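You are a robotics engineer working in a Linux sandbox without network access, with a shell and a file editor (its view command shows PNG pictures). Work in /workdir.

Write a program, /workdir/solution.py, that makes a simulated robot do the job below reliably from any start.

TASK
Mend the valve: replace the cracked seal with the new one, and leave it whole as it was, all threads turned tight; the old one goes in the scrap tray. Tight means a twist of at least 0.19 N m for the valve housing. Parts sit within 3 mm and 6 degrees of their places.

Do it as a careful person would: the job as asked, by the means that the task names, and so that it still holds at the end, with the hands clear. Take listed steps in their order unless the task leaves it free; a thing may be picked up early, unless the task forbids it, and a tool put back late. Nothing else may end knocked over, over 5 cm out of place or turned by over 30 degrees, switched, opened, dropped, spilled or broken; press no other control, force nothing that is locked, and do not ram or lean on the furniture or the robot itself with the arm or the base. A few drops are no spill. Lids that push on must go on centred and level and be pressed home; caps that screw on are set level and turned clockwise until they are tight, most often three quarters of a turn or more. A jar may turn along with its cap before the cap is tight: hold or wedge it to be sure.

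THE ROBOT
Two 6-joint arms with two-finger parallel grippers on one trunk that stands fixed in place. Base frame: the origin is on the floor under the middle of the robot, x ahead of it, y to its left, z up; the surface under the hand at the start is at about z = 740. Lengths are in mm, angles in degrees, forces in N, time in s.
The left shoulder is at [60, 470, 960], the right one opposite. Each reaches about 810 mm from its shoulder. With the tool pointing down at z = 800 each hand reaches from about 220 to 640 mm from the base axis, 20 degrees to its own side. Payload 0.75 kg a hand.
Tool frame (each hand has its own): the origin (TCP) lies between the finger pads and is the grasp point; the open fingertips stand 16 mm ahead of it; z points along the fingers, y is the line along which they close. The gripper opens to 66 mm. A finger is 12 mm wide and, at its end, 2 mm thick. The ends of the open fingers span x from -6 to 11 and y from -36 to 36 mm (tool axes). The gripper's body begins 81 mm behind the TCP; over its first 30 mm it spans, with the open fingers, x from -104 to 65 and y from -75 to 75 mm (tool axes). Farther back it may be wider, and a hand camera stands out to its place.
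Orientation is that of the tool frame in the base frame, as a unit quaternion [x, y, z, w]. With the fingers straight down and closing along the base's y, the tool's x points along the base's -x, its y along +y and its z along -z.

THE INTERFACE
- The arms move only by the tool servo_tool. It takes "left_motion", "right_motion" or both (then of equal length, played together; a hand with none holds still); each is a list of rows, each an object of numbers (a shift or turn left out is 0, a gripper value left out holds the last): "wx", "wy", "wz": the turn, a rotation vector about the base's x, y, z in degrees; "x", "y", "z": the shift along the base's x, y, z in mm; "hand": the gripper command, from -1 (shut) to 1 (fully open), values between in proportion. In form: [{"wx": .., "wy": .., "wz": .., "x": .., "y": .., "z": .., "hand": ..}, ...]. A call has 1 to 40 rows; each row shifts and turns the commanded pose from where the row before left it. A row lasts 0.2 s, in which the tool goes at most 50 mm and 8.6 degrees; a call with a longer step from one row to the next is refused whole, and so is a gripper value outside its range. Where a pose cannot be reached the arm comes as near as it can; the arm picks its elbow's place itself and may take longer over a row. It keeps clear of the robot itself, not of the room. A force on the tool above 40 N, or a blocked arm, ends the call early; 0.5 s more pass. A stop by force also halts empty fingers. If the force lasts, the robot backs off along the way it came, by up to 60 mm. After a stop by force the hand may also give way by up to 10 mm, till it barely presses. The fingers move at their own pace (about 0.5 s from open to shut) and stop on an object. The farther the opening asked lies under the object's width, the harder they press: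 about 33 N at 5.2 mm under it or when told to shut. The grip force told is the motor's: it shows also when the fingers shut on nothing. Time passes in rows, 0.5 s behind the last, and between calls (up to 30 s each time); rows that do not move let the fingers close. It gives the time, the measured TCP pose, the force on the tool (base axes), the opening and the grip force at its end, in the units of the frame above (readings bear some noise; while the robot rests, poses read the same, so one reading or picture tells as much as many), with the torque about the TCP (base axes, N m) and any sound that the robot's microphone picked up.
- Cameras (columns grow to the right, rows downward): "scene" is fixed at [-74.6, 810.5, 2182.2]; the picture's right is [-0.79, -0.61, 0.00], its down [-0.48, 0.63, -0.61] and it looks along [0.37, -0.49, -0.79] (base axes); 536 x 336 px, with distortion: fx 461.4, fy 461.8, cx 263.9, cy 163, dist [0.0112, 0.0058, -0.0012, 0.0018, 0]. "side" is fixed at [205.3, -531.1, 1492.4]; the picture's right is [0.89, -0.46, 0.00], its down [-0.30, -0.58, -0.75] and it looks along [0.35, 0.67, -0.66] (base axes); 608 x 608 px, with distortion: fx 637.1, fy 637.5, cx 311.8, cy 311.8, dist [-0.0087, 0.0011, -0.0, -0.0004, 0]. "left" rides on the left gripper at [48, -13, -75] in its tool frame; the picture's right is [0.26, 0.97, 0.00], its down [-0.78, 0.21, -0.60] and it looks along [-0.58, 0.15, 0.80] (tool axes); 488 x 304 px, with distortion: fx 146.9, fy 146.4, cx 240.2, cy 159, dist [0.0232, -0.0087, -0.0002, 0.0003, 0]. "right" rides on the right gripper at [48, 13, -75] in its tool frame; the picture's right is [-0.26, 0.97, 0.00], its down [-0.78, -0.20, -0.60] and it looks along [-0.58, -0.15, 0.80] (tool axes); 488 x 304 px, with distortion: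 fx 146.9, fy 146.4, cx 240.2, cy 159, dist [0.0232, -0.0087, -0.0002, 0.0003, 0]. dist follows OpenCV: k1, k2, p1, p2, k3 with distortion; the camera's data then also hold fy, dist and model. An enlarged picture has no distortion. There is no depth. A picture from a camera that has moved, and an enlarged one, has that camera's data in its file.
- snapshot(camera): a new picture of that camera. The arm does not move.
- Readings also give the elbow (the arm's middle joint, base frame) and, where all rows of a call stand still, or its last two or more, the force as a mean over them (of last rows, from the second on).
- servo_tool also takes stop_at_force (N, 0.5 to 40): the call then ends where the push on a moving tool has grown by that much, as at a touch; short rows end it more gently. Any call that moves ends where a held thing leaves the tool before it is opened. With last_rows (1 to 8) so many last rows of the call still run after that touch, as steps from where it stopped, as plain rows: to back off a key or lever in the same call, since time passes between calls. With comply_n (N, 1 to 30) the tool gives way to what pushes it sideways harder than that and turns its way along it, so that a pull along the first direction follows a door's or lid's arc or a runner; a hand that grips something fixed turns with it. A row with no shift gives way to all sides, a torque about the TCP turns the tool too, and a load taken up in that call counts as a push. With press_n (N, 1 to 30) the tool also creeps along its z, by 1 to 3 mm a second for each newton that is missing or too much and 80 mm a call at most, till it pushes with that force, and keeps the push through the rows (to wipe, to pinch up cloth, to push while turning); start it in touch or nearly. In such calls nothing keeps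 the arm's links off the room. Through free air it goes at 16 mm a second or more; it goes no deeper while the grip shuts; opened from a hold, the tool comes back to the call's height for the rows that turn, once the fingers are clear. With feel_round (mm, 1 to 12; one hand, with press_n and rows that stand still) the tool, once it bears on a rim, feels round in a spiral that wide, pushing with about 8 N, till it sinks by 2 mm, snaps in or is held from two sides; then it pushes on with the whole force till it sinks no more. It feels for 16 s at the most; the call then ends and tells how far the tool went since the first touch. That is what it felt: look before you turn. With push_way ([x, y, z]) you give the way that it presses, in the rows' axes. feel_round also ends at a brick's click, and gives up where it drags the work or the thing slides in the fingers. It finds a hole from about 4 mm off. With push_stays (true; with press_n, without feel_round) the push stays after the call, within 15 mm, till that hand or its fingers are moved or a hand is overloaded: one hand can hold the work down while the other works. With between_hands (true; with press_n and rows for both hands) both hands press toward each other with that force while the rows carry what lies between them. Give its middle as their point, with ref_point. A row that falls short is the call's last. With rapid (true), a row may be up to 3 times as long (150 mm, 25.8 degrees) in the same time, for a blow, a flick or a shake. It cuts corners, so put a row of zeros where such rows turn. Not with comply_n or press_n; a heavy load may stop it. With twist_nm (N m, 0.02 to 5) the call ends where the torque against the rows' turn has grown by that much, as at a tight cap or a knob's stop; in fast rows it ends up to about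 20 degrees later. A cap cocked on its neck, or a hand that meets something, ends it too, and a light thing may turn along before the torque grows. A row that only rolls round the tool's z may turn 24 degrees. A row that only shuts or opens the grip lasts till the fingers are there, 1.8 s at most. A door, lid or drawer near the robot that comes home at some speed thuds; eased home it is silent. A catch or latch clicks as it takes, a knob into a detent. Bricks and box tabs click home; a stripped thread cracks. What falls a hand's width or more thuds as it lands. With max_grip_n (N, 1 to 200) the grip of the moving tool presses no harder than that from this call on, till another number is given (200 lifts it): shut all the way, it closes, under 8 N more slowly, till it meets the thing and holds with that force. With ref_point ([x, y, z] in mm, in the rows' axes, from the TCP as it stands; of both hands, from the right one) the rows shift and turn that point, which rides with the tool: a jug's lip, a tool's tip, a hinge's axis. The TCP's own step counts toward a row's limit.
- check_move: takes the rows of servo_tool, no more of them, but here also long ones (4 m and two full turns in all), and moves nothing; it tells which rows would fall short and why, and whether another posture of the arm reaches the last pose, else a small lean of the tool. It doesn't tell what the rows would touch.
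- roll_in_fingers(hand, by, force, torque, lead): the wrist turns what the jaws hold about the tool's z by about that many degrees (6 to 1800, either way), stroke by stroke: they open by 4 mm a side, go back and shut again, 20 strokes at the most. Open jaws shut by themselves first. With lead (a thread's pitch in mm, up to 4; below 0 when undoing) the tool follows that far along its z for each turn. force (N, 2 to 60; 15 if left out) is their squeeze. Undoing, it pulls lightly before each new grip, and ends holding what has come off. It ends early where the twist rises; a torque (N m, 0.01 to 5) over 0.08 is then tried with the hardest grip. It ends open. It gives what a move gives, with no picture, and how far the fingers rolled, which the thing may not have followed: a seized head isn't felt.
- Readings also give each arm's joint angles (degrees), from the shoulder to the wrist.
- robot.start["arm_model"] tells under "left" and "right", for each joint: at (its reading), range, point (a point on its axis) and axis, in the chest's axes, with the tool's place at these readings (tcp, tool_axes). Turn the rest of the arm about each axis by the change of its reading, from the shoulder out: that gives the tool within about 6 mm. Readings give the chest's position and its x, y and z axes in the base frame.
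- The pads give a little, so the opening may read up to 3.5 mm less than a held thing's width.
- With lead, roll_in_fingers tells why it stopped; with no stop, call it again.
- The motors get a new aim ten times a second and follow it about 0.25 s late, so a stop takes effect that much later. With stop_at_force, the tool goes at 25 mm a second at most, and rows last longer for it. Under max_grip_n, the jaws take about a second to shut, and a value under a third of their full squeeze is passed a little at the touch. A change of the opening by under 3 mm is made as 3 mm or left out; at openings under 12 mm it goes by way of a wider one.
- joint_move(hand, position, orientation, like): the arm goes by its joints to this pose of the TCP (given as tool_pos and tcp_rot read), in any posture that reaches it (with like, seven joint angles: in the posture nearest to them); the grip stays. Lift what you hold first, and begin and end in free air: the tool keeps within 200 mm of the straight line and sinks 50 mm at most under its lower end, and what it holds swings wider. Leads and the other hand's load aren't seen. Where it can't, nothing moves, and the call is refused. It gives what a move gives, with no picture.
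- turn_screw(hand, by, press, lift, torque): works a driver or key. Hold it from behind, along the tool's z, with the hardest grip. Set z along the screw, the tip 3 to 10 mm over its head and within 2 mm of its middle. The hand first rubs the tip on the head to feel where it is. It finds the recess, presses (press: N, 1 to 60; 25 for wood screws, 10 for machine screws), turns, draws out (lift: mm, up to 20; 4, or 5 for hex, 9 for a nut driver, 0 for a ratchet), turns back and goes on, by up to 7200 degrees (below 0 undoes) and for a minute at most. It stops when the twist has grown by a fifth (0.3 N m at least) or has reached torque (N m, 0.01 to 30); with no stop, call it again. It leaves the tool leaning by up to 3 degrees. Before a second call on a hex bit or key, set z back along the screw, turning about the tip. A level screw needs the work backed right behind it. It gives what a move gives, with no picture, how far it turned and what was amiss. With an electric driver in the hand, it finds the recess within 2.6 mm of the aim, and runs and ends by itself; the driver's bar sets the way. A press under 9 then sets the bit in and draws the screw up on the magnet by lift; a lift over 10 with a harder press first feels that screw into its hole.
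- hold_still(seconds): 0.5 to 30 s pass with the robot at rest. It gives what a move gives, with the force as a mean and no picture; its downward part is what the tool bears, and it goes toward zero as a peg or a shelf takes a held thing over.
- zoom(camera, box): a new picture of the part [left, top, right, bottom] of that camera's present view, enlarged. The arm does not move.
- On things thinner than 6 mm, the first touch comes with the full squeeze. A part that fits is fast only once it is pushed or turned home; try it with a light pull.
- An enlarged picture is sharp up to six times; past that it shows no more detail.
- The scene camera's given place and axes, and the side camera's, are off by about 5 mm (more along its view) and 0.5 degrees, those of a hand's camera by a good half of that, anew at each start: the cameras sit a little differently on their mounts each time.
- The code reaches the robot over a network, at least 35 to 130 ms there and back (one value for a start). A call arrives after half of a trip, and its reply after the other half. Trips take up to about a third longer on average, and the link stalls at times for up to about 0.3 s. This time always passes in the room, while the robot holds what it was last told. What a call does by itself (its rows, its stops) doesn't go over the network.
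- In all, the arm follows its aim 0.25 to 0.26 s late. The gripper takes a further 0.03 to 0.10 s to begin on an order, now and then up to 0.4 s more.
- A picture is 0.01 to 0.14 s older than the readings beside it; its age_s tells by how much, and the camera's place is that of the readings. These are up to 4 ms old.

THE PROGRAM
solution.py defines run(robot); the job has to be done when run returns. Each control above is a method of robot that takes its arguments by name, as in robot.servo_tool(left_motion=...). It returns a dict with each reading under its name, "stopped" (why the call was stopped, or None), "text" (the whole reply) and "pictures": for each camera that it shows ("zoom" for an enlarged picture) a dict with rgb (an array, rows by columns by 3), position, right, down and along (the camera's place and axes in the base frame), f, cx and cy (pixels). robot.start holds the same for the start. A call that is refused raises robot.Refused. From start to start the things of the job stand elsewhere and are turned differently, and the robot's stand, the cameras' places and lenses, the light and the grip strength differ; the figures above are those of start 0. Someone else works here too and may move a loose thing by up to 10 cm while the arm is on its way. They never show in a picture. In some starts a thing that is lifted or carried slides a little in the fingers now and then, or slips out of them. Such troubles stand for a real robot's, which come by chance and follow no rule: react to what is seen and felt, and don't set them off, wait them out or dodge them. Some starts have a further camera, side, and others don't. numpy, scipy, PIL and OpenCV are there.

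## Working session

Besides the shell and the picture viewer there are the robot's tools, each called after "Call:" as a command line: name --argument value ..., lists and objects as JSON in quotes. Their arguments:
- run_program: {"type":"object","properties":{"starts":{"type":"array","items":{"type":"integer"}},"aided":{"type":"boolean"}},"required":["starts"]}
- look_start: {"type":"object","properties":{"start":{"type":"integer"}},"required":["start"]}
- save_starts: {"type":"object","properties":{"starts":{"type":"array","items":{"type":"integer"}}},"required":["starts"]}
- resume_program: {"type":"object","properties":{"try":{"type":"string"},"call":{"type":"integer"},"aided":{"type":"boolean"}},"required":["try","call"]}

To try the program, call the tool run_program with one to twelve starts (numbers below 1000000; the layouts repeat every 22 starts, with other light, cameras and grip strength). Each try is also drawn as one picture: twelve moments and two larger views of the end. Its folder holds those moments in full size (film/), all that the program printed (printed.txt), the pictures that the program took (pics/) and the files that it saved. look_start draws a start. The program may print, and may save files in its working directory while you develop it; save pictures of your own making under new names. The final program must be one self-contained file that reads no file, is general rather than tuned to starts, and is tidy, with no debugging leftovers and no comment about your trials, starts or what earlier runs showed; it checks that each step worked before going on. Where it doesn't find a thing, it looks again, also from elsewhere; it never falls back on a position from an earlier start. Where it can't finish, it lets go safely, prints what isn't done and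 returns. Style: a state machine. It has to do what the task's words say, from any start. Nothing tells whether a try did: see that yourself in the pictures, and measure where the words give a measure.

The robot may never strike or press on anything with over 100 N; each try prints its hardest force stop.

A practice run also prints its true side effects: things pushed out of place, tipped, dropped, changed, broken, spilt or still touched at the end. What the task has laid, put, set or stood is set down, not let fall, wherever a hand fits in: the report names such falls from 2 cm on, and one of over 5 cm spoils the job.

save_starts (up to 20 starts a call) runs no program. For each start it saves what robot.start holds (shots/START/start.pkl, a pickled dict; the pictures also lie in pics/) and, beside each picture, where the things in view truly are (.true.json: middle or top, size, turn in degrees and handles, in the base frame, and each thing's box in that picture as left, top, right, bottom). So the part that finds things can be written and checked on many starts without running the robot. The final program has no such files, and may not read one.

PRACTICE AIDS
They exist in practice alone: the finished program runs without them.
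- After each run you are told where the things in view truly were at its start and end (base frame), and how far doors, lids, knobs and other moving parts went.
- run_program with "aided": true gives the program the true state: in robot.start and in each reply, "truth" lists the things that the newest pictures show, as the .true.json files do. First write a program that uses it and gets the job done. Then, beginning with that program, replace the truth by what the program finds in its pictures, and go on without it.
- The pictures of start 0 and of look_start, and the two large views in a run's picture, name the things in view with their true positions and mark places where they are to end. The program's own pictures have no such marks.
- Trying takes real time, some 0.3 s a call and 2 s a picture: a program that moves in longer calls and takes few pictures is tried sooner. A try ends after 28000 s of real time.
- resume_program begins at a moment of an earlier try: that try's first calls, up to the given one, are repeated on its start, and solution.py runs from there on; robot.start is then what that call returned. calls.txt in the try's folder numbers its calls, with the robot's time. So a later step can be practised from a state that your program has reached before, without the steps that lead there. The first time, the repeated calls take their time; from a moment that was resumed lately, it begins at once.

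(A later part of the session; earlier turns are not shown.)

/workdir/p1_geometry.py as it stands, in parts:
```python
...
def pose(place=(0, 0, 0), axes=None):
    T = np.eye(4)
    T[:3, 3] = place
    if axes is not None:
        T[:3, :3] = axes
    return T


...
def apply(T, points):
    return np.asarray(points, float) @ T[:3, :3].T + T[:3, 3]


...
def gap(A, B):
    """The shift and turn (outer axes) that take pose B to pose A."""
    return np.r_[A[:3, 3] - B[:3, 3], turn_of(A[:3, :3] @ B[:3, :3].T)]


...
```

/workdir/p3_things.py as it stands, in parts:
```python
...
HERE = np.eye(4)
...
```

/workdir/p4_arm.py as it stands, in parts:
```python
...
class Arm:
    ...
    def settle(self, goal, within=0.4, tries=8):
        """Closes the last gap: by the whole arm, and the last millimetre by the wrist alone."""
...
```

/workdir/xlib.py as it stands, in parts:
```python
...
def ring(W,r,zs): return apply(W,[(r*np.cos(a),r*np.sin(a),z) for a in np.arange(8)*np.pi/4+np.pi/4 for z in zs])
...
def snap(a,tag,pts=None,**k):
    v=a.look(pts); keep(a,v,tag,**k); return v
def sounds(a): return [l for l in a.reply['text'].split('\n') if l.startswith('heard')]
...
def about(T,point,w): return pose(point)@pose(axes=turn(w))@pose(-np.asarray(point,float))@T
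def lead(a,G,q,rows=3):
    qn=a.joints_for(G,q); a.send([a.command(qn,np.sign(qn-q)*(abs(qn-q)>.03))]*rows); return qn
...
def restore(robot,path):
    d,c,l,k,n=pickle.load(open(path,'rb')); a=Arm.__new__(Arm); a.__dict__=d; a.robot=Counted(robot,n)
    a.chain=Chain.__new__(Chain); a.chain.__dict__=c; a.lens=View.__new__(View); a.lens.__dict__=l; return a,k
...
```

```bash
cd /workdir && cat p3_things.py p4_arm.py
```

```text
# ---------------------------------------------------------------- the things of the job

TABLE = 740.0
HERE = np.eye(4)


def both_fingers(points):
    return [Block("black", np.array(points, float) * [1, side, 1]) for side in (1, -1)]


# The hand's frame is the tool's, moved to the middle between the fingertips.
TIPS = pose([3.6, 0, 16])
FINGER_ENDS = both_fingers([(x, y, 0) for x in (-5, 5) for y in (0.1, 1.7)]
                           + [(15.1, 6, -54), (15.7, 25.2, -54), (-24.3, 5.4, -54), (-24, 22, -54)])
KNUCKLES = both_fingers([(x, y, z) for x, z in ((15, -54), (19, -60), (21, -72), (16, -84), (-32, -84), (-30, -66))
                         for y in (6, 27)])


def fingers(shapes, width):
    return [(shape, pose([0, side * width / 2, 0])) for shape, side in zip(shapes, (1, -1))]


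BASE = [(slab("wood", 62, 62, 3, [(0, 0, 1.1), (0, 19.8, 1.4)]), HERE),
        (Turned("grey", [(0, 19.8), (42.1, 19.8), (42.1, 25.8, 0.8), (0, 25.8)]), HERE)]
PISTON = Turned("white", [(0, 47), (12.6, 47), (12.6, 135), (0, 135)])


class Part:
    def __init__(self, name, colour, seat, outline):
        self.name, self.colour, self.seat = name, colour, seat
        self.body = [(Turned(colour, outline), HERE)]


HOUSING = Part("valve housing", "white", 26, [(26, 0), (29.4, 0, 0.5), (29.4, 76), (26, 76)])
LID = Part("housing lid", "grey", 96, [(13.5, 0), (25, 0), (25, 6), (29.3, 6), (29.3, 18, 2), (13.5, 18)])
FUNNEL = Part("overflow funnel", "green", 125,
              [(0, 0), (9, 0), (9, 10), (12.6, 10), (12.6, 25), (19, 34.2), (19, 38, 0.8), (0, 38)])


# ---------------------------------------------------------------- the arms

JOINTS = [0, 1, 3, 4, 5, 6]
STILL = np.zeros(6)


def cross_matrix(v):
    return np.cross(np.eye(3), v)


def carried(offset):
    """Maps a shift and turn about one point to those about a point at this offset from it."""
    M = np.eye(6)
    M[:3, 3:] = -np.radians(cross_matrix(offset))
    return M


class Chain:
    """An arm's kinematics as its motors read them."""

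    def __init__(self, start, side):
        model, chest = start["arm_model"][side], np.array(start["chest position"])
        self.at, self.range = np.array(model["at"])[JOINTS], np.array(model["range"])[JOINTS]
        self.points, self.axes = np.array(model["point"])[JOINTS] + chest, unit(np.array(model["axis"])[JOINTS])
        self.tool = pose(model["tcp"] + chest, Rotation.from_matrix(np.transpose(model["tool_axes"])).as_matrix())

    def forward(self, q):
        """The tool's pose, and its shift and turn for a degree of each joint."""
        T, points, axes = np.eye(4), [], []
        for point, axis, R in zip(self.points, self.axes, turn(self.axes * (q - self.at)[:, None])):
            points.append(apply(T, point))
            axes.append(T[:3, :3] @ axis)
            T = T @ pose(point - R @ point, R)
        T = T @ self.tool
        return T, np.vstack([np.radians(np.cross(axes, T[:3, 3] - points)).T, np.transpose(axes)])


def solve(forward, goal, q):
    """The joint angles near q at which forward gives the goal, or None."""
    for _ in range(40):
        T, J = forward(q)
        miss = gap(goal, T)
        if np.abs(miss).max() < 0.005:
            return q
        step = np.linalg.solve(J.T @ J + 1e-4 * np.eye(6), J.T @ miss)
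        q = q + step * min(1, 15 / np.abs(step).max())
    return None


class Arm:
    """Moves one hand by its true pose.

    The true pose is the read one plus errors that a Kalman filter learns from pictures: joint offsets, sag,
    offsets of the hand and of the mount, and a rest that holds only near the last picture's posture.
    Each joint sticks within a band of its command, so commands lead by the band's edge.
    """

    ERRORS = np.r_[[2.5] * 6, [0.6] * 3, [3] * 3, [1] * 3, [8, 8, 3, 0.5, 0.5, 1], [0.8] * 3, [0.2] * 3]
    LAGS = np.r_[4, 4, 8, 0.7, 0.7, 0.4, [0.6] * 6, 0.04, 0.2, 0.08, 0.08, 0.08, 0.08, 0.05, 0.3, 0.2, 0.1, 0.1, 0.1]
    STICKING = np.array([0.06, 0.12, 0.12, 0.1, 0.12, 0.15])

    def __init__(self, robot, side):
        self.robot, self.side, self.chain = robot, side, Chain(robot.start, side)
        self.shoulder = self.chain.points[1]
        self.take_reading(robot.start)
        self.aim_q, self.aim = self.q, self.chain.forward(self.q)[0]
        self.lags = np.r_[np.zeros(12), 0.16, 1.05, 0.3, 0.2, 0.2, 0.3, np.zeros(6)]
        self.lag_doubt = np.diag(self.LAGS ** 2)
        self.eye_read = self.eye = inv(self.chain.tool @ TIPS) @ View(robot.start["pictures"][side]).read
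        self.errors, self.doubt, self.seen_q = np.zeros(27), np.diag(self.ERRORS ** 2), self.q
        self.picture_size = robot.start["pictures"][side]["rgb"].shape[1::-1]
        self.lens = View(robot.start["pictures"][side])

    def take_reading(self, reply):
        read = pose(reply[self.side + "_tool_pos"], Rotation.from_quat(reply[self.side + "_tcp_rot"]).as_matrix())
        q = np.array(reply[self.side + "_joint angles"])[JOINTS]
        T, J = self.chain.forward(q)
        weight = 1 / np.array([0.12] * 3 + [0.04] * 3) ** 2
        self.q = q + np.linalg.solve((J.T * weight) @ J + np.eye(6) / 0.04 ** 2, (J.T * weight) @ gap(read, T))
        self.width, self.reply = reply[self.side + "_gripper_width"], reply

    # The true pose.

    def nearness(self, q):
        return np.exp(-np.sum(((q - self.seen_q) / [20, 20, 25, 20, 25, 50]) ** 2))

    def model(self, q):
        """The hand's true pose, and its rates by the joints and by the errors."""
        e, near = self.errors, self.nearness(q)
        sag = np.zeros((6, 3))
        sag[[1, 2, 4], [0, 1, 2]] = self.chain.forward(q)[1][2, [1, 2, 4]] / 8
        tool, J = self.chain.forward(q + e[:6] + sag @ e[6:9])
        T = tool @ TIPS @ pose(e[9:12], turn(e[12:15]))
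        J = carried(T[:3, 3] - tool[:3, 3]) @ J
        mount = carried(T[:3, 3] - self.shoulder)
        T = nudged(T, mount @ e[15:21] + near * e[21:])
        return T, J, np.hstack([J, J @ sag, np.kron(np.eye(2), T[:3, :3]), mount, near * np.eye(6)])

    @property
    def hand(self):
        return self.model(self.q)[0]

    def learn(self, view, fit, place):
        """Takes in that the picture shows a thing, which stands at place, as fit tells."""
        near = self.nearness(view.q)
        fade = np.r_[np.ones(21), [0.95 * near] * 6]
        self.errors, self.seen_q = self.errors * fade, view.q
        self.doubt = self.doubt * np.outer(fade, fade) + np.diag((1 - fade ** 2) * self.ERRORS ** 2)
        seen = place @ inv(fit.T) @ inv(self.eye)
        G = np.kron(np.eye(2), (seen @ self.eye)[:3, :3].T) @ carried(place[:3, 3] - seen[:3, 3])
        noise = 6 * np.linalg.inv(G.T @ fit.info @ G) + np.diag([0.1] * 3 + [0.03] * 3) ** 2
        before = self.errors
        for _ in range(3):
            T, _, A = self.model(view.q)
            gain = self.doubt @ A.T @ np.linalg.inv(A @ self.doubt @ A.T + noise)
            self.errors = before + gain @ (gap(seen, T) + A @ (self.errors - before))
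        self.doubt = self.doubt - gain @ A @ self.doubt
        view.camera = self.model(view.q)[0] @ self.eye

    # Looking.

    def look(self, points=None):
        """A picture from the hand's camera, enlarged to hold these points if any are given."""
        if points is None:
            view = View(self.robot.snapshot(camera=self.side)["pictures"][self.side])
        else:
            uv = self.lens.project(apply(inv(self.hand @ self.eye), points))
            view = zoom(self.robot, self.side, uv, self.picture_size)
        view.q = solve(self.chain.forward, view.read @ inv(TIPS @ self.eye_read), self.q)
        view.q = self.q if view.q is None else view.q
        view.camera = self.model(view.q)[0] @ self.eye
        view.hide([(shape, inv(self.eye) @ T) for shapes in (FINGER_ENDS, KNUCKLES)
                   for shape, T in fingers(shapes, self.width)], 0.008)
        return view

    def find_fingers(self):
        """Finds where the camera sits on the hand from where it sees the open fingers."""
        view = self.look(apply(self.hand, [(x, y, z) for x in (-12, 12) for y in (-42, 42) for z in (6, -15)]))
        view.hidden[:] = 0
        view.hide([(shape, inv(self.eye) @ T) for shape, T in fingers(KNUCKLES, self.width)], 0.15)
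        fit = Fit(view, fingers(FINGER_ENDS, self.width), inv(self.eye), [3, 3, 3, 0.2, 0.2, 0.2], (), (24, 16, 10, 6, 4, 3))
        if fit.share > 0.7:
            self.eye = inv(fit.T)
        return fit.share > 0.7

    # Moving.

    def joints_for(self, goal, q=None):
        return solve(lambda q: self.model(q)[:2], goal, self.q if q is None else q)

    def lead_rates(self, q, way):
        """How the lead that each joint's command needs, going that way, depends on the lags."""
        T, J = self.chain.forward(q)
        offset = np.linalg.solve(J.T @ J + 1e-4 * np.eye(6), J.T) @ block_diag(np.eye(3), T[:3, :3])
        return np.hstack([offset, np.diag(J[2] / 8), np.diag(way), np.eye(6)])

    def command(self, q, way=STILL):
        return q + self.lead_rates(q, way) @ self.lags

    def send(self, aims, grip=None, **options):
        """Commands these joint angles, one row each; tells why the call stopped early, if it did."""
        rows = []
        for q in aims:
            T = self.chain.forward(q)[0]
            rows.append(dict(zip(("x", "y", "z", "wx", "wy", "wz"), map(float, gap(T, self.aim)))))
            self.aim, self.aim_q = T, q
            if grip is not None:
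                rows[-1]["hand"] = float(np.clip(grip / 33 - 1, -1, 1))
        self.take_reading(self.robot.servo_tool(**{self.side + "_motion": rows}, **options))
        if self.reply["stopped"]:
            self.aim_q = self.command(self.q)
            self.aim = self.chain.forward(self.aim_q)[0]
            self.lag_doubt[:6, :6] += np.diag(2 * self.LAGS[:6]) ** 2
        return self.reply["stopped"]

    def follow(self, path, free=True, **options):
        """Leads the joints along the path and eases them; in free air, learns the lags from where they end."""
        start, last, way, aims = self.q, self.q, STILL, []
        for q in path:
            moves = np.abs(q - last) > 0.03
            way, last = np.where(moves, np.sign(q - last), way), np.where(moves, q, last)
            aims.append(self.command(q, way))
        stopped = self.send(aims + [aims[-1]] * 2 + [self.command(path[-1])], **options)
        drift = 0.02 + 0.004 * np.abs(path[-1] - start).max()
        self.lag_doubt[18:, 18:] += np.diag(drift * self.LAGS[18:] / 0.2) ** 2
        if free and not stopped:
            A = self.lead_rates(self.q, way)[way != 0]
            noise = np.diag(self.STICKING[way != 0] ** 2)
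            gain = self.lag_doubt @ A.T @ np.linalg.inv(A @ self.lag_doubt @ A.T + noise)
            self.lags = self.lags + gain @ ((aims[-1] - self.q)[way != 0] - A @ self.lags)
            self.lag_doubt = self.lag_doubt - gain @ A @ self.lag_doubt
        return stopped

    def line(self, goal, speed):
        """Joint angles, one for each row, along the straight way to the goal."""
        start = self.hand
        way = gap(goal, start)
        rows = max(np.linalg.norm(way[:3]) / (0.2 * speed), np.linalg.norm(way[3:]) / min(0.1 * speed, 5.0))
        count = int(np.clip(1.3 * rows + 2, 2, 37))
        u = np.arange(1, count + 1) / count
        path = [self.q]
        for share in u - 0.3 * np.sin(2 * np.pi * u) / (2 * np.pi):
            path.append(self.joints_for(nudged(start, share * way), path[-1]))
        return path[1:]

    def move(self, goal, speed=120, **options):
        return self.follow(self.line(goal, speed), **options)

    def settle(self, goal, within=0.4, tries=8):
        """Closes the last gap: by the whole arm, and the last millimetre by the wrist alone."""
        for i in range(tries):
            T, J, _ = self.model(self.q)
            miss = gap(goal, T)
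            if np.linalg.norm(miss[:2]) > 1.5 or abs(miss[2]) > 2 or np.abs(miss[3:]).max() > 0.8:
                self.move(goal, 20)
            elif np.linalg.norm(miss[:2]) > within:
                self.follow([self.q + np.r_[0, 0, 0, np.linalg.solve(J[[0, 1, 5], 3:], [*miss[:2], 0])]])
            else:
                return i
        return tries


def zoom(robot, camera, uv, size):
    """An enlarged picture of the box round these pixels."""
    size = np.array(size)
    low, high = uv.min(0), uv.max(0)
    half = np.clip((high - low).astype(float) / size, 1 / 6, 1).max() * size / 2
    middle = np.clip((low + high) / 2, half, size - half)
    box = np.round(np.r_[middle - half, middle + half]).astype(int)
    return View(robot.zoom(camera=camera, box=box.tolist())["pictures"]["zoom"])
```

```bash
cd /workdir && cat xlib.py exp.py showlog.py dev.py mk.sh; cat ba.py
```

```text
import pickle
np.set_printoptions(precision=2,suppress=True,linewidth=200)
def ring(W,r,zs): return apply(W,[(r*np.cos(a),r*np.sin(a),z) for a in np.arange(8)*np.pi/4+np.pi/4 for z in zs])
def valve_body(parts): return BASE+[(PISTON,HERE)]+[(s,raised(T,p.seat)) for p in parts for s,T in p.body]
LOG=[]
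def keep(arm,view,tag,**k):
    LOG.append(dict(tag=tag,rgb=view.rgb,f=view.f,c=view.c,dist=view.dist,hidden=view.hidden,camera=view.camera,eye=arm.eye,width=arm.width,**k)); pickle.dump(LOG,open('log.pkl','wb'))
def see_valve(arm,W,parts,wide=False,others=(),extra=None,tag='valve',quiet=False):
    pts=np.vstack([ring(W,95 if not wide else 125,[0]),ring(W,25,[165])]+([extra] if extra is not None else []))
    view=arm.look(pts); h0=arm.hand
    fit=Fit(view,valve_body(parts),inv(view.camera)@W,[20,20,20,5,5,5] if wide else [5,5,5,1.5,1.5,1.5],others,(35,25,16,10,6,4,3) if wide else (10,6,4,3))
    if fit.share>.5: arm.learn(view,fit,W)
    if not quiet: print('  see share %.2f n %d corr'%(fit.share,fit.count),gap(arm.hand,h0))
    keep(arm,view,tag,T=fit.T,W=W,parts=[p.name for p in parts])
    return view,fit
def status(arm,tag=''):
    r=arm.reply; H=arm.hand
    known=('t:','left','right','chest')
    print(tag,'t',r['t'],H[:3,3].round(1),'tilt',turn_of(H[:3,:3]@hand_axes(yaw_of(H)).T)[:2].round(1),'yaw %.1f'%yaw_of(H),'lead',(arm.aim_q-arm.command(arm.q)).round(1),'F',r[arm.side+'_wrist_force'],'M',r[arm.side+'_moment'],'w',arm.width,r[arm.side+'_finger_force'],r['stopped'] or '',[l for l in r['text'].split('\n') if not l.startswith(known)] or '')
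def truth(r,*names): print('  truth',[(t['name'],t['centre'],t['yaw'],t['tilt']) for t in r.get('truth',[]) if any(n in t['name'] for n in names) and 'centre' in t])
def tr(arm,*names): truth(arm.robot.snapshot(camera=arm.side),*names)
def grip(arm,width,force=200,rows=3): return arm.send([arm.aim_q]*rows,grip=width,max_grip_n=force)
def begin(robot):
    V=[t for t in robot.start['truth'] if t['name']=='valve housing'][0]['centre']; W=pose([V[0],V[1],740]); V=W[:3,3]
    a=Arm(robot,'left'); parts=[HOUSING,LID,FUNNEL]
    a.move(pose(V+[-50,0,220],hand_axes(0))); a.find_fingers(); see_valve(a,W,parts,True,quiet=True)
    for off,yaw,lean in (([-90,90,130],-40,0),([-80,-50,160],30,15),([0,0,190],0,0)):
        a.move(pose(V+off,hand_axes(yaw,lean))); see_valve(a,W,parts,quiet=True)
    return a,W,V
def snap(a,tag,pts=None,**k):
    v=a.look(pts); keep(a,v,tag,**k); return v
def sounds(a): return [l for l in a.reply['text'].split('\n') if l.startswith('heard')]
def zs(a,*names):
    T={t['name']:t for t in a.robot.snapshot(camera=a.side)['truth']}
    return [(n.split()[-1],T[n]['centre'][2],T[n]['tilt']) for n in names if n in T]
def rise(a,names=(('overflow funnel',884),('valve piston',822),('housing lid',845))):
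    T={t['name']:t for t in a.robot.snapshot(camera=a.side)['truth'] if 'centre' in t}
    return ' '.join('%d/%d'%(T[n]['centre'][2]-z0,T[n]['tilt']) if n in T else '-' for n,z0 in names)
def about(T,point,w): return pose(point)@pose(axes=turn(w))@pose(-np.asarray(point,float))@T
def lead(a,G,q,rows=3):
    qn=a.joints_for(G,q); a.send([a.command(qn,np.sign(qn-q)*(abs(qn-q)>.03))]*rows); return qn
def F(a): return np.array(a.reply.get(a.side+'_mean force',a.reply[a.side+'_wrist_force']))
def M(a): return np.array(a.reply[a.side+'_moment'])
def mv(a,G,speed=120,**k):
    s=a.move(G,speed,**k)
    if s or sounds(a): status(a,'!!')
def park(a,V,P,h,tag,r=45,top=40):
    at=lambda off,yaw=0: pose(V+off,hand_axes(yaw)); P=np.array(P,float)
    z=a.hand[2,3]-740
    snap(a,tag+'_held',apply(a.hand,ring(HERE,r,[-15,h+3])),W=pose(V))
    mv(a,at(P+[0,0,z])); mv(a,at(P+[0,0,h+10])); mv(a,at(P+[0,0,h-3]),20,free=False); pass
    grip(a,66); mv(a,at(P+[0,0,top+25]),50); snap(a,tag,ring(pose(V+P),r-5,[0,top]),P=V+P)
    mv(a,at(P+[45,0,top+20]),50); snap(a,tag,ring(pose(V+P),r-5,[0,top]),P=V+P)
    mv(a,at(P+[0,0,175]))
def mv(a,G,speed=120,**k):
    s=a.move(G,speed,**k)
    if s or sounds(a): status(a,'!!')
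    if s: raise SystemExit
def where(a,V,*names):
    T={t['name']:t for t in a.robot.snapshot(camera=a.side)['truth'] if 'centre' in t}
    return ' '.join('%s%s/%d'%(n,(np.array(t['centre'])-V).astype(int),t['tilt']) for n in names for k,t in T.items() if k.endswith(n))
def off_funnel(a,W,V):
    at=lambda off,yaw=0: pose(V+off,hand_axes(yaw))
    a.settle(at([0,0,175])); see_valve(a,W,[HOUSING,LID,FUNNEL],quiet=True); a.settle(at([0,0,175]))
    a.move(at([0,0,148]),30); grip(a,0,200)
    q=a.q; H=a.hand
    for z in np.arange(1,40,1.0):
        q=lead(a,raised(about(H,V+[0,0,135],[3,0,0]),z),q,2)
        if sounds(a): break
    mv(a,at([0,0,175]),30,free=False); mv(a,at([0,0,185]))
    print('funnel',z,where(a,V,'funnel','piston','lid'))
    park(a,V,[-150,130,0],23,'funnel')
def off_lid(a,W,V):
    at=lambda off,yaw=0: pose(V+off,hand_axes(yaw))
    mv(a,at([0,0,170])); see_valve(a,W,[HOUSING,LID],quiet=True); a.settle(at([0,0,125]))
    mv(a,at([0,0,104]),30); a.settle(at([0,0,104])); grip(a,0)
    q=a.q; H=a.hand
    for z in np.arange(3,61,3.0): q=lead(a,raised(H,z),q,1)
    print(where(a,V,'lid','piston'))
    park(a,V,[-50,150,0],8,'lid',top=18)
def twist(a,at,q,w0,w1,n,hold=2,**k):
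    qs=[q]
    for w in np.linspace(w0,w1,n+1)[1:]: qs.append(a.joints_for(at(w),qs[-1]))
    way=np.array([0,0,0,0,0,np.sign(qs[-1][5]-q[5])])
    a.send([a.command(x,way) for x in qs[1:]+[qs[-1]]*hold],**k); return qs[-1]
class Counted:
    def __init__(s,robot,n=0): s.r=robot; s.n=n; s.start=robot.start; s.Refused=robot.Refused
    def __getattr__(s,k):
        if k.startswith('__') or k=='r': raise AttributeError(k)
        f=getattr(s.r,k)
        def g(*a,**kw):
            s.n+=1; return f(*a,**kw)
        return g
def save(a,name,**k):
    d={x:y for x,y in a.__dict__.items() if x not in ('robot','chain','lens')}
    pickle.dump((d,a.chain.__dict__,a.lens.__dict__,k,a.robot.n),open(name+'.pkl','wb')); print('saved',name,'at call',a.robot.n)
def restore(robot,path):
    d,c,l,k,n=pickle.load(open(path,'rb')); a=Arm.__new__(Arm); a.__dict__=d; a.robot=Counted(robot,n)
    a.chain=Chain.__new__(Chain); a.chain.__dict__=c; a.lens=View.__new__(View); a.lens.__dict__=l; return a,k
def rise_to(a,G,step=3):
    q=a.q; H=a.hand; n=int((G[2,3]-H[2,3])/step)+1; qs=[q]
    for z in np.linspace(H[2,3],G[2,3],n+1)[1:]: qs.append(a.joints_for(raised(G,z-G[2,3]),qs[-1]))
    for i in range(1,n+1,10):
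        if a.follow(qs[i:i+10],free=False) or sounds(a): status(a,'!!')
def run(robot):
    a,W,V=begin(Counted(robot))
    at=lambda off,yaw=0: pose(V+off,hand_axes(yaw))
    off_funnel(a,W,V)
    mv(a,at([0,0,170])); see_valve(a,W,[HOUSING,LID],quiet=True); a.settle(at([0,0,125]))
    mv(a,at([0,0,104]),30); a.settle(at([0,0,104])); grip(a,0); print(where(a,V,'lid','piston'),sounds(a))
    q=a.q; H=a.hand
    for z in np.arange(3,46,3.0):
        q=lead(a,raised(H,z),q,1); s=sounds(a)
        if z%6==0 or s: print(z,gap(a.hand,H)[:2].round(1),where(a,V,'lid','piston'),s or '')
    snap(a,'lid_held',apply(a.hand,ring(HERE,25,[-20,13])),W=W); save(a,'up',W=W)
from dev import *
d=sys.argv[1] if len(sys.argv)>1 and sys.argv[1]!='-' else sorted(glob.glob('runs/*'))[-1]
L=pickle.load(open(d+'/log.pkl','rb'))
idx=eval(sys.argv[2]) if len(sys.argv)>2 else range(len(L))
idx=list(range(len(L)))[idx] if isinstance(idx,slice) else list(idx)
print(len(L),[(i,L[i]['tag']) for i in idx])
sheet([L[i]['rgb'] for i in idx],3,'pics/a.png',1,['%d %s'%(i,L[i]['tag']) for i in idx])
import numpy as np, cv2, json, pickle, glob, sys, os, time
np.set_printoptions(precision=2,suppress=True,linewidth=200)
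def load_lib(*parts):
    ns={}
    for f in sorted(glob.glob('/workdir/p[0-9]_*.py')):
        if not parts or int(os.path.basename(f)[1]) in parts: exec(compile(open(f).read(),f,'exec'),ns)
    return ns
def load_pic(path):
    d=json.load(open(path[:-4]+'.json'))
    d['rgb']=cv2.imread(path)[:,:,::-1].copy()
    return d
def sheet(ims,cols,path,scale=1,labels=None):
    h=max(i.shape[0] for i in ims);w=max(i.shape[1] for i in ims)
    out=np.zeros(((len(ims)+cols-1)//cols*h,cols*w,3),np.uint8)
    for k,i in enumerate(ims):
        i=np.ascontiguousarray(i)
        if labels: i=i.copy(); cv2.putText(i,str(labels[k]),(4,16),0,0.55,(255,255,0),1,cv2.LINE_AA)
        out[k//cols*h:k//cols*h+i.shape[0],k%cols*w:k%cols*w+i.shape[1]]=i
    if scale!=1: out=cv2.resize(out,None,fx=scale,fy=scale,interpolation=cv2.INTER_AREA if scale<1 else cv2.INTER_CUBIC)
    cv2.imwrite(path,out[:,:,::-1])
def draw(view,fits,scale=2):
    im=cv2.resize(view.rgb,None,fx=scale,fy=scale,interpolation=cv2.INTER_CUBIC)
    if view.hidden.any():
        cs,_=cv2.findContours(cv2.resize(view.hidden,None,fx=scale,fy=scale,interpolation=cv2.INTER_NEAREST),cv2.RETR_LIST,cv2.CHAIN_APPROX_NONE); cv2.drawContours(im,cs,-1,(0,200,200),1)
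    for f in fits if isinstance(fits,list) else [fits]:
        if f is None or not hasattr(f,'marks'): continue
        for u,g in zip(f.marks,f.good):
            cv2.circle(im,tuple(int(v) for v in ((u+.5)*scale-.5)*16),14,(255,0,255) if g else (255,255,0),-1,cv2.LINE_AA,4)
    return im
cat p[0-9]_*.py xlib.py ${1:-exp.py} > solution.py
from dev import *
globals().update(load_lib(1,2))
from scipy.spatial import cKDTree
def adjust(items,model,D,free,iters=4,reach=(5,3),prior=1.0,verbose=True):
    """items: dict(view, T, spread, T0, [extra]) ; model(D, item) -> list of (shape, local pose)."""
    for it in range(iters):
        A=np.eye(len(free))/prior**2; b=np.zeros(len(free)); stats=[]
        for m in items:
            v=m['view']; sh=model(D,m); n=len(sh); ex=list(m.get('extra',[]))
            sc=lambda sh:[(x,m['T']@L) for x,L in sh]+ex
            f=Fit(v,sh,m['T'],m['spread'],ex,reach); m['T']=f.T; m['fit']=f
            if not f.count: continue
            axes=np.kron(np.eye(2),m['T'][:3,:3]); info=axes@np.diag(1/np.asarray(m['spread'],float)**2)@axes.T
            P,uv,nn,step,own=outline(v,sc(sh),n)
            if len(P)<8: continue
            t,ok=find_edges(v,uv,nn,step,reach[-1])
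            J=pixel_rates(v,P,nn,m['T'][:3,3]); G=np.zeros((len(P),len(free)))
            def dist(sh2):
                out=np.zeros(len(P))
                for i,(x,T) in enumerate(sc(sh2)[:n]):
                    k=own==i
                    if not k.any(): continue
                    Q,Tn,N=x.contour(inv(T)[:3,3],0.4); Q=apply(T,Q); u=v.project(Q); tt=unit(v.project(Q+.05*Tn@T[:3,:3].T)-u); n2=np.stack([tt[:,1],-tt[:,0]],1)
                    j=cKDTree(Q).query(P[k])[1]; n2=n2[j]*np.sign((n2[j]*nn[k]).sum(1))[:,None]
                    out[k]=((u[j]-uv[k])*n2).sum(1)
                return out
            d0=dist(sh)
            for k,fr in enumerate(free): G[:,k]=(dist(model({**D,fr:D[fr]+.2},m))-d0)/.2
            c=reach[-1]*.7; w=ok*np.maximum(1-(t/c)**2,0)**2/0.5**2
            Hh=(J.T*w)@J+info; C=(J.T*w)@G
            x=gap(m['T'],m['T0'])
            A+=(G.T*w)@G-C.T@np.linalg.solve(Hh,C); b+=(G.T*w)@t-C.T@np.linalg.solve(Hh,(J.T*w)@t-info@x)
            stats.append((f.share,np.sqrt((t[ok&(abs(t)<1.2)]**2).mean())))
        d=np.linalg.solve(A,b)
        for fr,x in zip(free,d): D[fr]+=x
        if verbose: print(it,np.mean(stats,0).round(3),{f:round(float(D[f]),2) for f in free})
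    return D
```

```bash
cd /workdir && python showlog.py runs/021_start1 "slice(13,25)"; ls runs | tail -20; ls runs/023_start3; cat runs/023_start3/printed.txt | tail -20
```

```text
25 [(13, 'valve'), (14, 'housing_held'), (15, 'housing'), (16, 'housing'), (17, 'float_on'), (18, 'float_on_z'), (19, 'float_on'), (20, 'float_on_z'), (21, 'float_on'), (22, 'float_on_z'), (23, 'float_on'), (24, 'float_on_z')]
014_start2
014_start45
015_start1
015_start2
015_start45
016_start1
016_start2
016_start45
017_start1
018_start1
019_start1
020_start1
021_start1
022_start1
023_start1
023_start23
023_start3
023_start4
023_start45
023_start67
calls.txt
film
film.png
log.pkl
pics
printed.txt
solution.py
up.pkl
funnel 6.0 funnel[ -3   0 179]/1 piston[ 0  0 82]/1 lid[  0   0 105]/0
lid[  0   0 105]/0 piston[ 0  0 82]/1 []
3.0 [ 1.3 -0.4] lid[  1   0 110]/0 piston[ 0  0 82]/0 ['heard: pop']
6.0 [ 1.1 -0.4] lid[  2  -1 112]/0 piston[ 0 -1 82]/1 
12.0 [ 1.2 -0.1] lid[  1   0 116]/0 piston[ 0  0 82]/0 
18.0 [ 0.2 -0. ] lid[  0   0 120]/0 piston[ 0 -1 83]/0 
24.0 [-0.6  0.1] lid[  0   0 127]/0 piston[-1 -1 90]/0 
30.0 [-0.4  0.2] lid[  0   0 131]/0 piston[-1 -1 94]/0 
36.0 [0.4 0.1] lid[  1   0 140]/0 piston[  0  -1 102]/0 
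42.0 [0.6 0.2] lid[  1   0 144]/0 piston[  0  -1 106]/0 
saved up at call 67
```

View /workdir/pics/a.png

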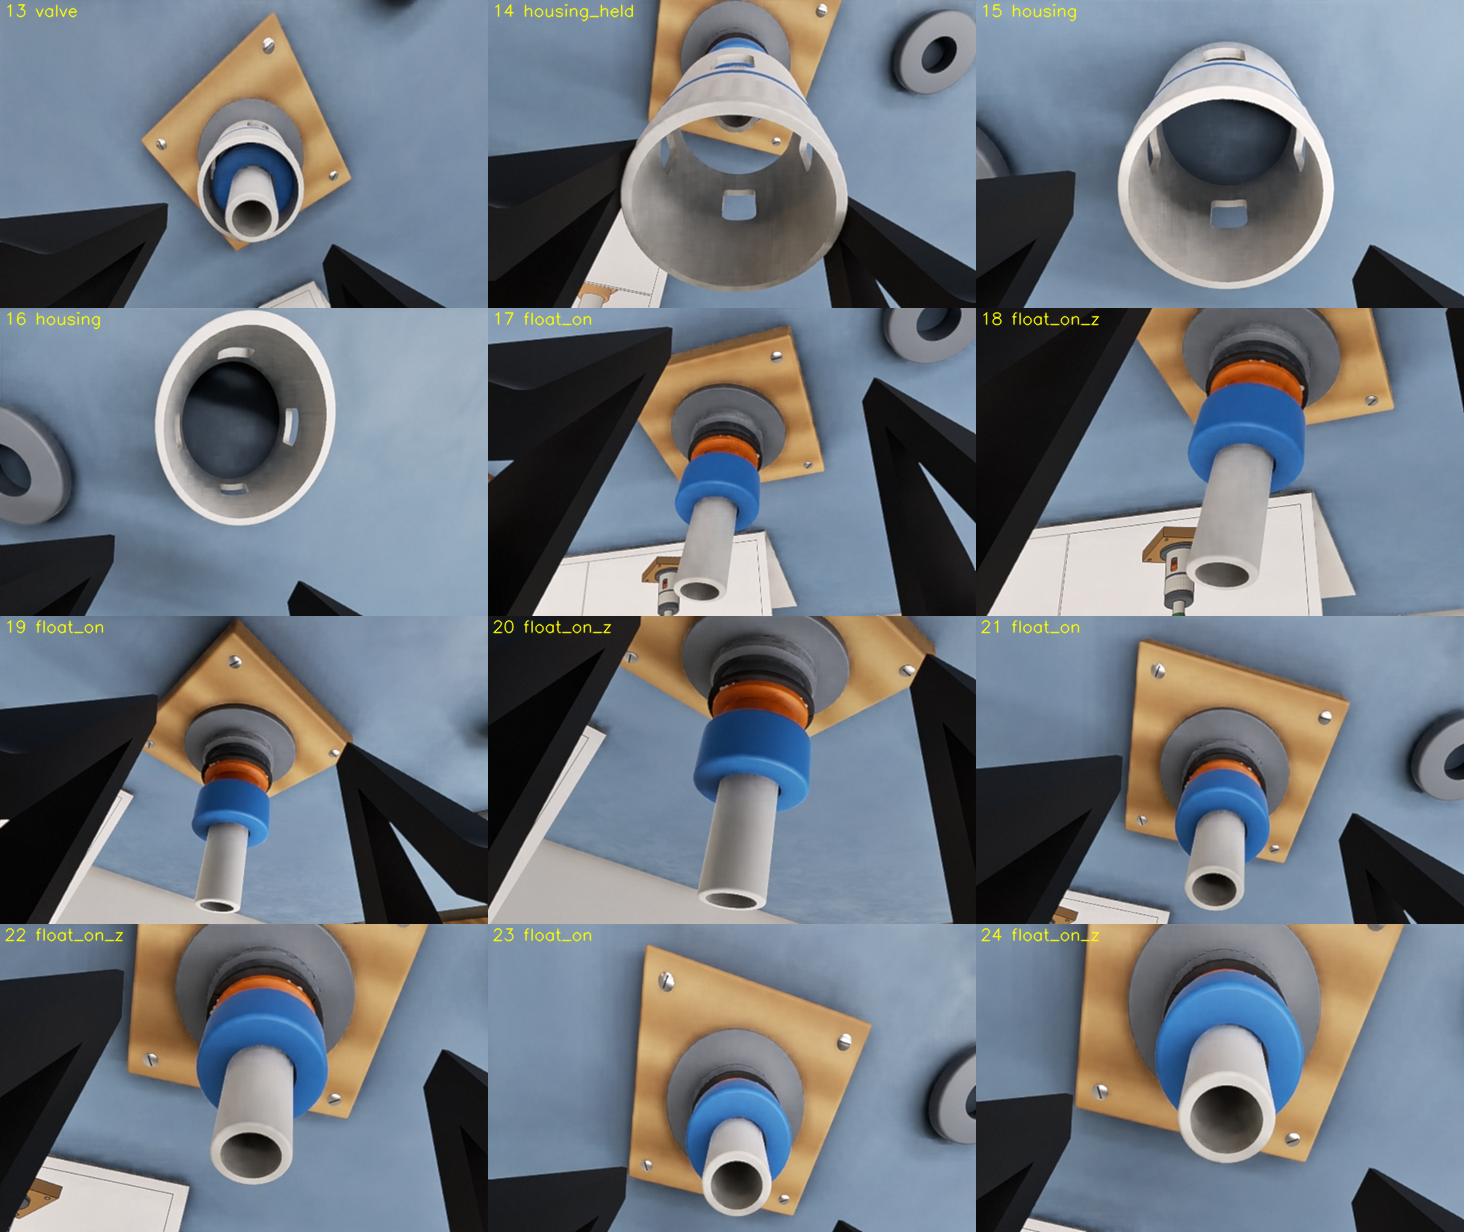

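```bash
cd /workdir && cat > exp.py <<'E'
def full(a,V,*names):
    T={t['name']:t for t in a.robot.snapshot(camera=a.side)['truth'] if 'centre' in t}
    return ' '.join('%s%s/%d y%d'%(n,(np.array(t['centre'])-V).astype(int),t['tilt'],t['yaw']) for n in names for k,t in T.items() if k.endswith(n))
def run(robot):
    a,k=restore(robot,'/workdir/runs/023_start3/up.pkl'); W=k['W']; V=W[:3,3]
    print(full(a,V,'lid','piston','float'))
    snap(a,'stuck',apply(a.hand,ring(HERE,18,[-20,0])))
    H=a.hand; q=a.q
    for w in (5,10,15,20,30,20,10,0):
        q=lead(a,about(H,H[:3,3],[0,0,w]),q,2); print(w,full(a,V,'lid','piston'),sounds(a))
    for d in ((1,0),(0,1),(-1,0),(0,-1),(2,0),(0,2),(-2,0),(0,-2),(0,0)):
        a.settle(pose(H[:3,3]+[*d,0],H[:3,:3]),0.3,3); print(d,gap(a.hand,H)[:3].round(1),full(a,V,'lid','piston'),sounds(a))
    snap(a,'end',apply(a.hand,ring(HERE,18,[-20,0])))
E
sh mk.sh
```

```text
(no output)
```

Call:
resume_program --try "023_start3" --call 67 --aided true

```text
start 3: the program crashed; ended at 95 s after 13 calls; force stops 0; side effects: fv lid is still touched; picture: runs/024_start3/film.png
truly, at the start (base frame, mm): valve piston middle [520.0, 310.0, 822.0], turned -90.0 degrees; new seal middle [368.0, 131.0, 762.0], turned -86.0 degrees; backing collar middle [520.0, 310.0, 799.0], turned -90.0 degrees; valve housing middle [520.0, 310.0, 804.0], turned -90.0 degrees; housing lid middle [520.0, 310.0, 845.0], turned -90.0 degrees; overflow funnel middle [520.0, 310.0, 884.0], turned -90.0 degrees; cracked seal middle [520.0, 310.0, 789.0], turned -90.0 degrees; scrap top [520.0, -180.0, 744.0], turned -90.0 degrees; seal stand middle [368.0, 131.0, 753.0], turned -86.0 degrees; scrap tray middle [520.0, -180.0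, 752.0], turned -90.0 degrees
truly, at the end (base frame, mm): valve piston middle [521.0, 308.0, 848.0], turned -60.0 degrees; new seal middle [368.0, 131.0, 762.0], turned -86.0 degrees; backing collar middle [521.0, 308.0, 825.0], turned -60.0 degrees; valve float middle [520.0, 308.0, 845.0], turned -60.0 degrees; valve housing middle [520.0, 310.0, 804.0], turned -90.0 degrees; housing lid middle [521.0, 310.0, 886.0], turned -60.0 degrees; overflow funnel middle [369.0, 440.0, 759.0], turned -90.0 degrees; cracked seal middle [521.0, 308.0, 815.0], turned -60.0 degrees; scrap top [520.0, -180.0, 744.0], turned -90.0 degrees; seal stand middle [368.0, 131.0, 753.0], turned -86.0 degrees; leaflet middle [758.0, 148.0, 873.0], turned -97.0 degrees; scrap tray middle [520.0, -180.0, 752.0], turned -90.0 degrees
lid[  0   0 147]/0 y-90 piston[ -1  -1 109]/0 y-89 float[ -1  -1 106]/1 y-89
5 lid[  1   0 148]/0 y-85 piston[  0  -2 110]/0 y-86 []
10 lid[  0   1 148]/0 y-80 piston[  0  -1 110]/0 y-80 []
15 lid[  0   1 147]/0 y-75 piston[  0  -1 109]/1 y-75 []
20 lid[  0   1 147]/0 y-70 piston[ -1  -1 109]/1 y-70 []
30 lid[  1   0 146]/0 y-60 piston[  1  -2 108]/1 y-60 []
Traceback (most recent call last):
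  File "solution.py", line 726, in run
    q=lead(a,about(H,H[:3,3],[0,0,w]),q,2); print(w,full(a,V,'lid','piston'),sounds(a))
  File "solution.py", line 653, in lead
    qn=a.joints_for(G,q); a.send([a.command(qn,np.sign(qn-q)*(abs(qn-q)>.03))]*rows); return qn
                          ~~~~~~^^^^^^^^^^^^^^^^^^^^^^^^^^^^^^^^^^^^^^^^^^^^^^^^^^^^
  File "solution.py", line 549, in send
    self.take_reading(self.robot.servo_tool(**{self.side + "_motion": rows}, **options))
                      ~~~~~~~~~~~~~~~~~~~~~^^^^^^^^^^^^^^^^^^^^^^^^^^^^^^^^^^^^^^^^^^^^
  File "solution.py", line 704, in g
    s.n+=1; return f(*a,**kw)
                   ~^^^^^^^^^
Refused: row 1 steps farther than a row can; nothing moved
```

```bash
cd /workdir && sed -i 's/for w in (5,10,15,20,30,20,10,0):/for w in ():/' exp.py && sh mk.sh
```

```text
(no output)
```

Call:
resume_program --try "023_start3" --call 67 --aided true

```text
start 3: the program ran to its end; ended at 127 s after 36 calls; force stops 0; side effects: fv lid is still touched; picture: runs/025_start3/film.png
truly, at the start (base frame, mm): valve piston middle [520.0, 310.0, 822.0], turned -90.0 degrees; new seal middle [368.0, 131.0, 762.0], turned -86.0 degrees; backing collar middle [520.0, 310.0, 799.0], turned -90.0 degrees; valve housing middle [520.0, 310.0, 804.0], turned -90.0 degrees; housing lid middle [520.0, 310.0, 845.0], turned -90.0 degrees; overflow funnel middle [520.0, 310.0, 884.0], turned -90.0 degrees; cracked seal middle [520.0, 310.0, 789.0], turned -90.0 degrees; scrap top [520.0, -180.0, 744.0], turned -90.0 degrees; seal stand middle [368.0, 131.0, 753.0], turned -86.0 degrees; scrap tray middle [520.0, -180.0, 752.0], turned -90.0 degrees
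truly, at the end (base frame, mm): valve piston middle [520.0, 310.0, 822.0], turned -91.0 degrees; new seal middle [368.0, 131.0, 762.0], turned -86.0 degrees; valve float middle [519.0, 310.0, 819.0], turned -91.0 degrees; valve housing middle [520.0, 310.0, 804.0], turned -90.0 degrees; housing lid middle [521.0, 310.0, 887.0], turned -90.0 degrees; overflow funnel middle [369.0, 440.0, 759.0], turned -90.0 degrees; scrap top [520.0, -180.0, 744.0], turned -90.0 degrees; seal stand middle [368.0, 131.0, 753.0], turned -86.0 degrees; leaflet middle [758.0, 148.0, 873.0], turned -97.0 degrees; scrap tray middle [520.0, -180.0, 752.0], turned -90.0 degrees
lid[  0   0 147]/0 y-90 piston[ -1  -1 109]/0 y-89 float[ -1  -1 106]/1 y-89
(1, 0) [ 1.7 -0.3  0.7] lid[  2   0 148]/0 y-90 piston[  1  -2 110]/1 y-90 []
(0, 1) [-0.4  1.1 -0.7] lid[  0   1 146]/0 y-90 piston[ -1  -1 108]/2 y-91 []
(-1, 0) [-0.7 -0.3 -0.3] lid[  0   0 147]/0 y-90 piston[ -1  -2 109]/0 y-90 []
(0, -1) [ 0.3 -1.1 -0.3] lid[  1  -1 147]/1 y-90 piston[ 0  0 82]/0 y-91 []
(2, 0) [2.1 0.3 0.1] lid[  3   1 147]/0 y-90 piston[ 0  0 82]/0 y-91 []
(0, 2) [-0.3  1.6  0.2] lid[  0   2 147]/0 y-90 piston[ 0  0 82]/0 y-91 []
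(-2, 0) [-2.2  0.9 -0.8] lid[ -2   1 146]/1 y-90 piston[ 0  0 82]/0 y-91 []
(0, -2) [ 0.2 -2.1 -0.4] lid[  1  -2 147]/0 y-90 piston[ 0  0 82]/0 y-91 []
(0, 0) [ 0.7 -0.2 -0.2] lid[  1   0 147]/0 y-90 piston[ 0  0 82]/0 y-91 []
```

```bash
cd /workdir && python showlog.py - && python -c "
import cv2;i=cv2.imread('pics/a.png');cv2.imwrite('pics/a.png',cv2.resize(i[:,:976],None,fx=1.5,fy=1.5,interpolation=cv2.INTER_CUBIC))"
```

```text
2 [(0, 'stuck'), (1, 'end')]
```

View /workdir/pics/a.png

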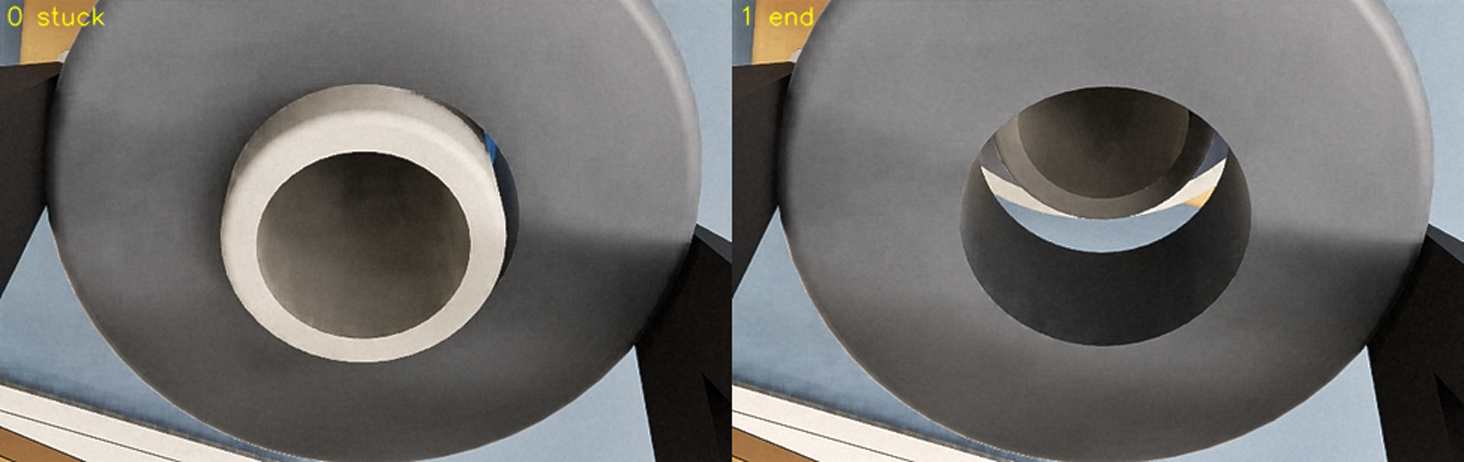

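```bash
cd /workdir && sed -n '/^def run/,$p' runs/021_start1/solution.py; cat runs/021_start1/printed.txt | cut -c1-200 | tail -20; cat shots/1/pics/*scene*.true.json | head -c 3000
```

```text
def run(robot):
    a,W,V=begin(Counted(robot))
    at=lambda off,yaw=0: pose(V+off,hand_axes(yaw))
    off_funnel(a,W,V); off_lid(a,W,V)
    mv(a,at([0,0,170])); see_valve(a,W,[HOUSING]); mv(a,at([0,0,150],-50)); see_valve(a,W,[HOUSING]); a.settle(at([0,0,115],-50))
    mv(a,at([0,0,88],-60),30)
    for k in range(9):
        a.settle(at([0,0,88],-60)); grip(a,0); q=twist(a,lambda w:at([0,0,88],w),a.q,-60,60 if k!=6 else 0,20)
        if k==6: break
        grip(a,66); q=twist(a,lambda w:at([0,0,88],w),a.q,60,-60,20)
    for z in (98,118,138,158,178,198,210):
        rise_to(a,at([0,0,z])); print(z,where(a,V,'housing','piston','float','collar','cracked seal'))
    park(a,V,[-100,260,0],56,'housing',top=76); print(where(a,V,'housing'))
    for off,yaw,lean in (([-90,60,110],-30,0),([-80,-50,100],30,15),([-50,0,150],0,0),([0,0,150],0,0)):
        mv(a,at([off[0],off[1],170],yaw)); mv(a,pose(V+off,hand_axes(yaw,lean))); v=snap(a,'float_on',np.vstack([ring(W,88,[0]),ring(W,15,[140])]),W=W); v=snap(a,'float_on_z',ring(W,35,[26,135]),W=W); mv(a,at([off[0],off[1],170],yaw))
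    print([ (t['name'],t['centre'],t['size']) for t in robot.snapshot(camera='left')['truth'] if 'size' in t])
    save(a,'bare',W=W)
  see share 0.89 n 232 corr [ 0.24  0.11  0.   -0.01  0.05 -0.01]
  see share 0.85 n 203 corr [ 0.35 -0.47  0.11  0.11  0.03 -0.03]
98 housing[ 1  0 78]/1 piston[ 0  1 82]/0 float[ 0  2 79]/0 cracked seal[ 0  1 49]/0
118 housing[ 1  0 98]/1 piston[ 0  1 82]/0 float[ 0  2 79]/0 cracked seal[ 0  1 49]/0
138 housing[  0   1 118]/1 piston[ 0  1 82]/0 float[ 0  2 79]/0 cracked seal[ 0  1 49]/0
158 housing[  1   0 139]/1 piston[ 0  1 82]/0 float[ 0  2 79]/0 cracked seal[ 0  1 49]/0
178 housing[  0   1 157]/1 piston[ 0  1 82]/0 float[ 0  2 79]/0 cracked seal[ 0  1 49]/0
198 housing[  0   0 177]/1 piston[ 0  1 82]/0 float[ 0  2 79]/0 cracked seal[ 0  1 49]/0
210 housing[  0   1 190]/1 piston[ 0  1 82]/0 float[ 0  2 79]/0 cracked seal[ 0  1 49]/0
set housing t 286.1 [422.5 570.8 796.3] tilt [-0.  -0.1] yaw -0.1 lead [ 0.1  0.2  0.6 -0.1 -0.6  0.2] F [2.8, 0.3, 6.7] M [-0.36, 0.21, -0.06] w 58.2 28.9  
housing[-97 261  38]/0
Traceback (most recent call last):
  File "solution.py", line 732, in run
    print([ (t['name'],t['centre'],t['size']) for t in robot.snapshot(camera='left')['truth'] if 'size' in t])
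                       ~^^^^^^^^^^
KeyError: 'centre'
{"time_s": 0.0, "things": [{"name": "valve piston", "centre": [520.0, 310.0, 822.0], "size": [32.0, 32.0, 106.0], "yaw": -90.0, "tilt": 0, "foot_top_z": [769.0, 875.0], "box": [227, 134, 235, 140]}, {"name": "new seal", "centre": [532.0, 38.0, 762.0], "size": [50.0, 50.0, 4.0], "yaw": -80.0, "tilt": 0, "foot_top_z": [760.0, 764.0], "box": [294, 200, 306, 213]}, {"name": "valve housing", "centre": [520.0, 310.0, 804.0], "size": [59.0, 59.0, 76.0], "yaw": -90.0, "tilt": 0, "foot_top_z": [766.0, 842.0], "box": [222, 140, 241, 163]}, {"name": "housing lid", "centre": [520.0, 310.0, 845.0], "size": [59.0, 59.0, 18.0], "yaw": -90.0, "tilt": 0, "foot_top_z": [836.0, 854.0], "box": [221, 131, 240, 147]}, {"name": "overflow funnel", "centre": [520.0, 310.0, 884.0], "size": [38.0, 36.0, 38.0], "yaw": -90.0, "tilt": 0, "foot_top_z": [865.0, 903.0], "box": [224, 122, 236, 136]}, {"name": "cracked seal", "centre": [520.0, 310.0, 789.0], "size": [50.0, 50.0, 4.0], "yaw": -90.0, "tilt": 0, "foot_top_z": [787.0, 791.0]}, {"name": "scrap", "top": [520.0, -180.0, 744.0], "size": [124.0, 94.0], "yaw": -90.0}, {"name": "seal stand", "centre": [532.0, 38.0, 753.0], "size": [64.0, 64.0, 27.0], "yaw": -80.0, "tilt": 0, "foot_top_z": [740.0, 767.0], "box": [294, 202, 308, 218]}, {"name": "scrap tray", "centre": [520.0, -180.0, 752.0], "size": [130.0, 100.0, 25.0], "yaw": -90.0, "tilt": 0, "foot_top_z": [740.0, 765.0], "box": [324, 231, 381, 286]}]}
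```

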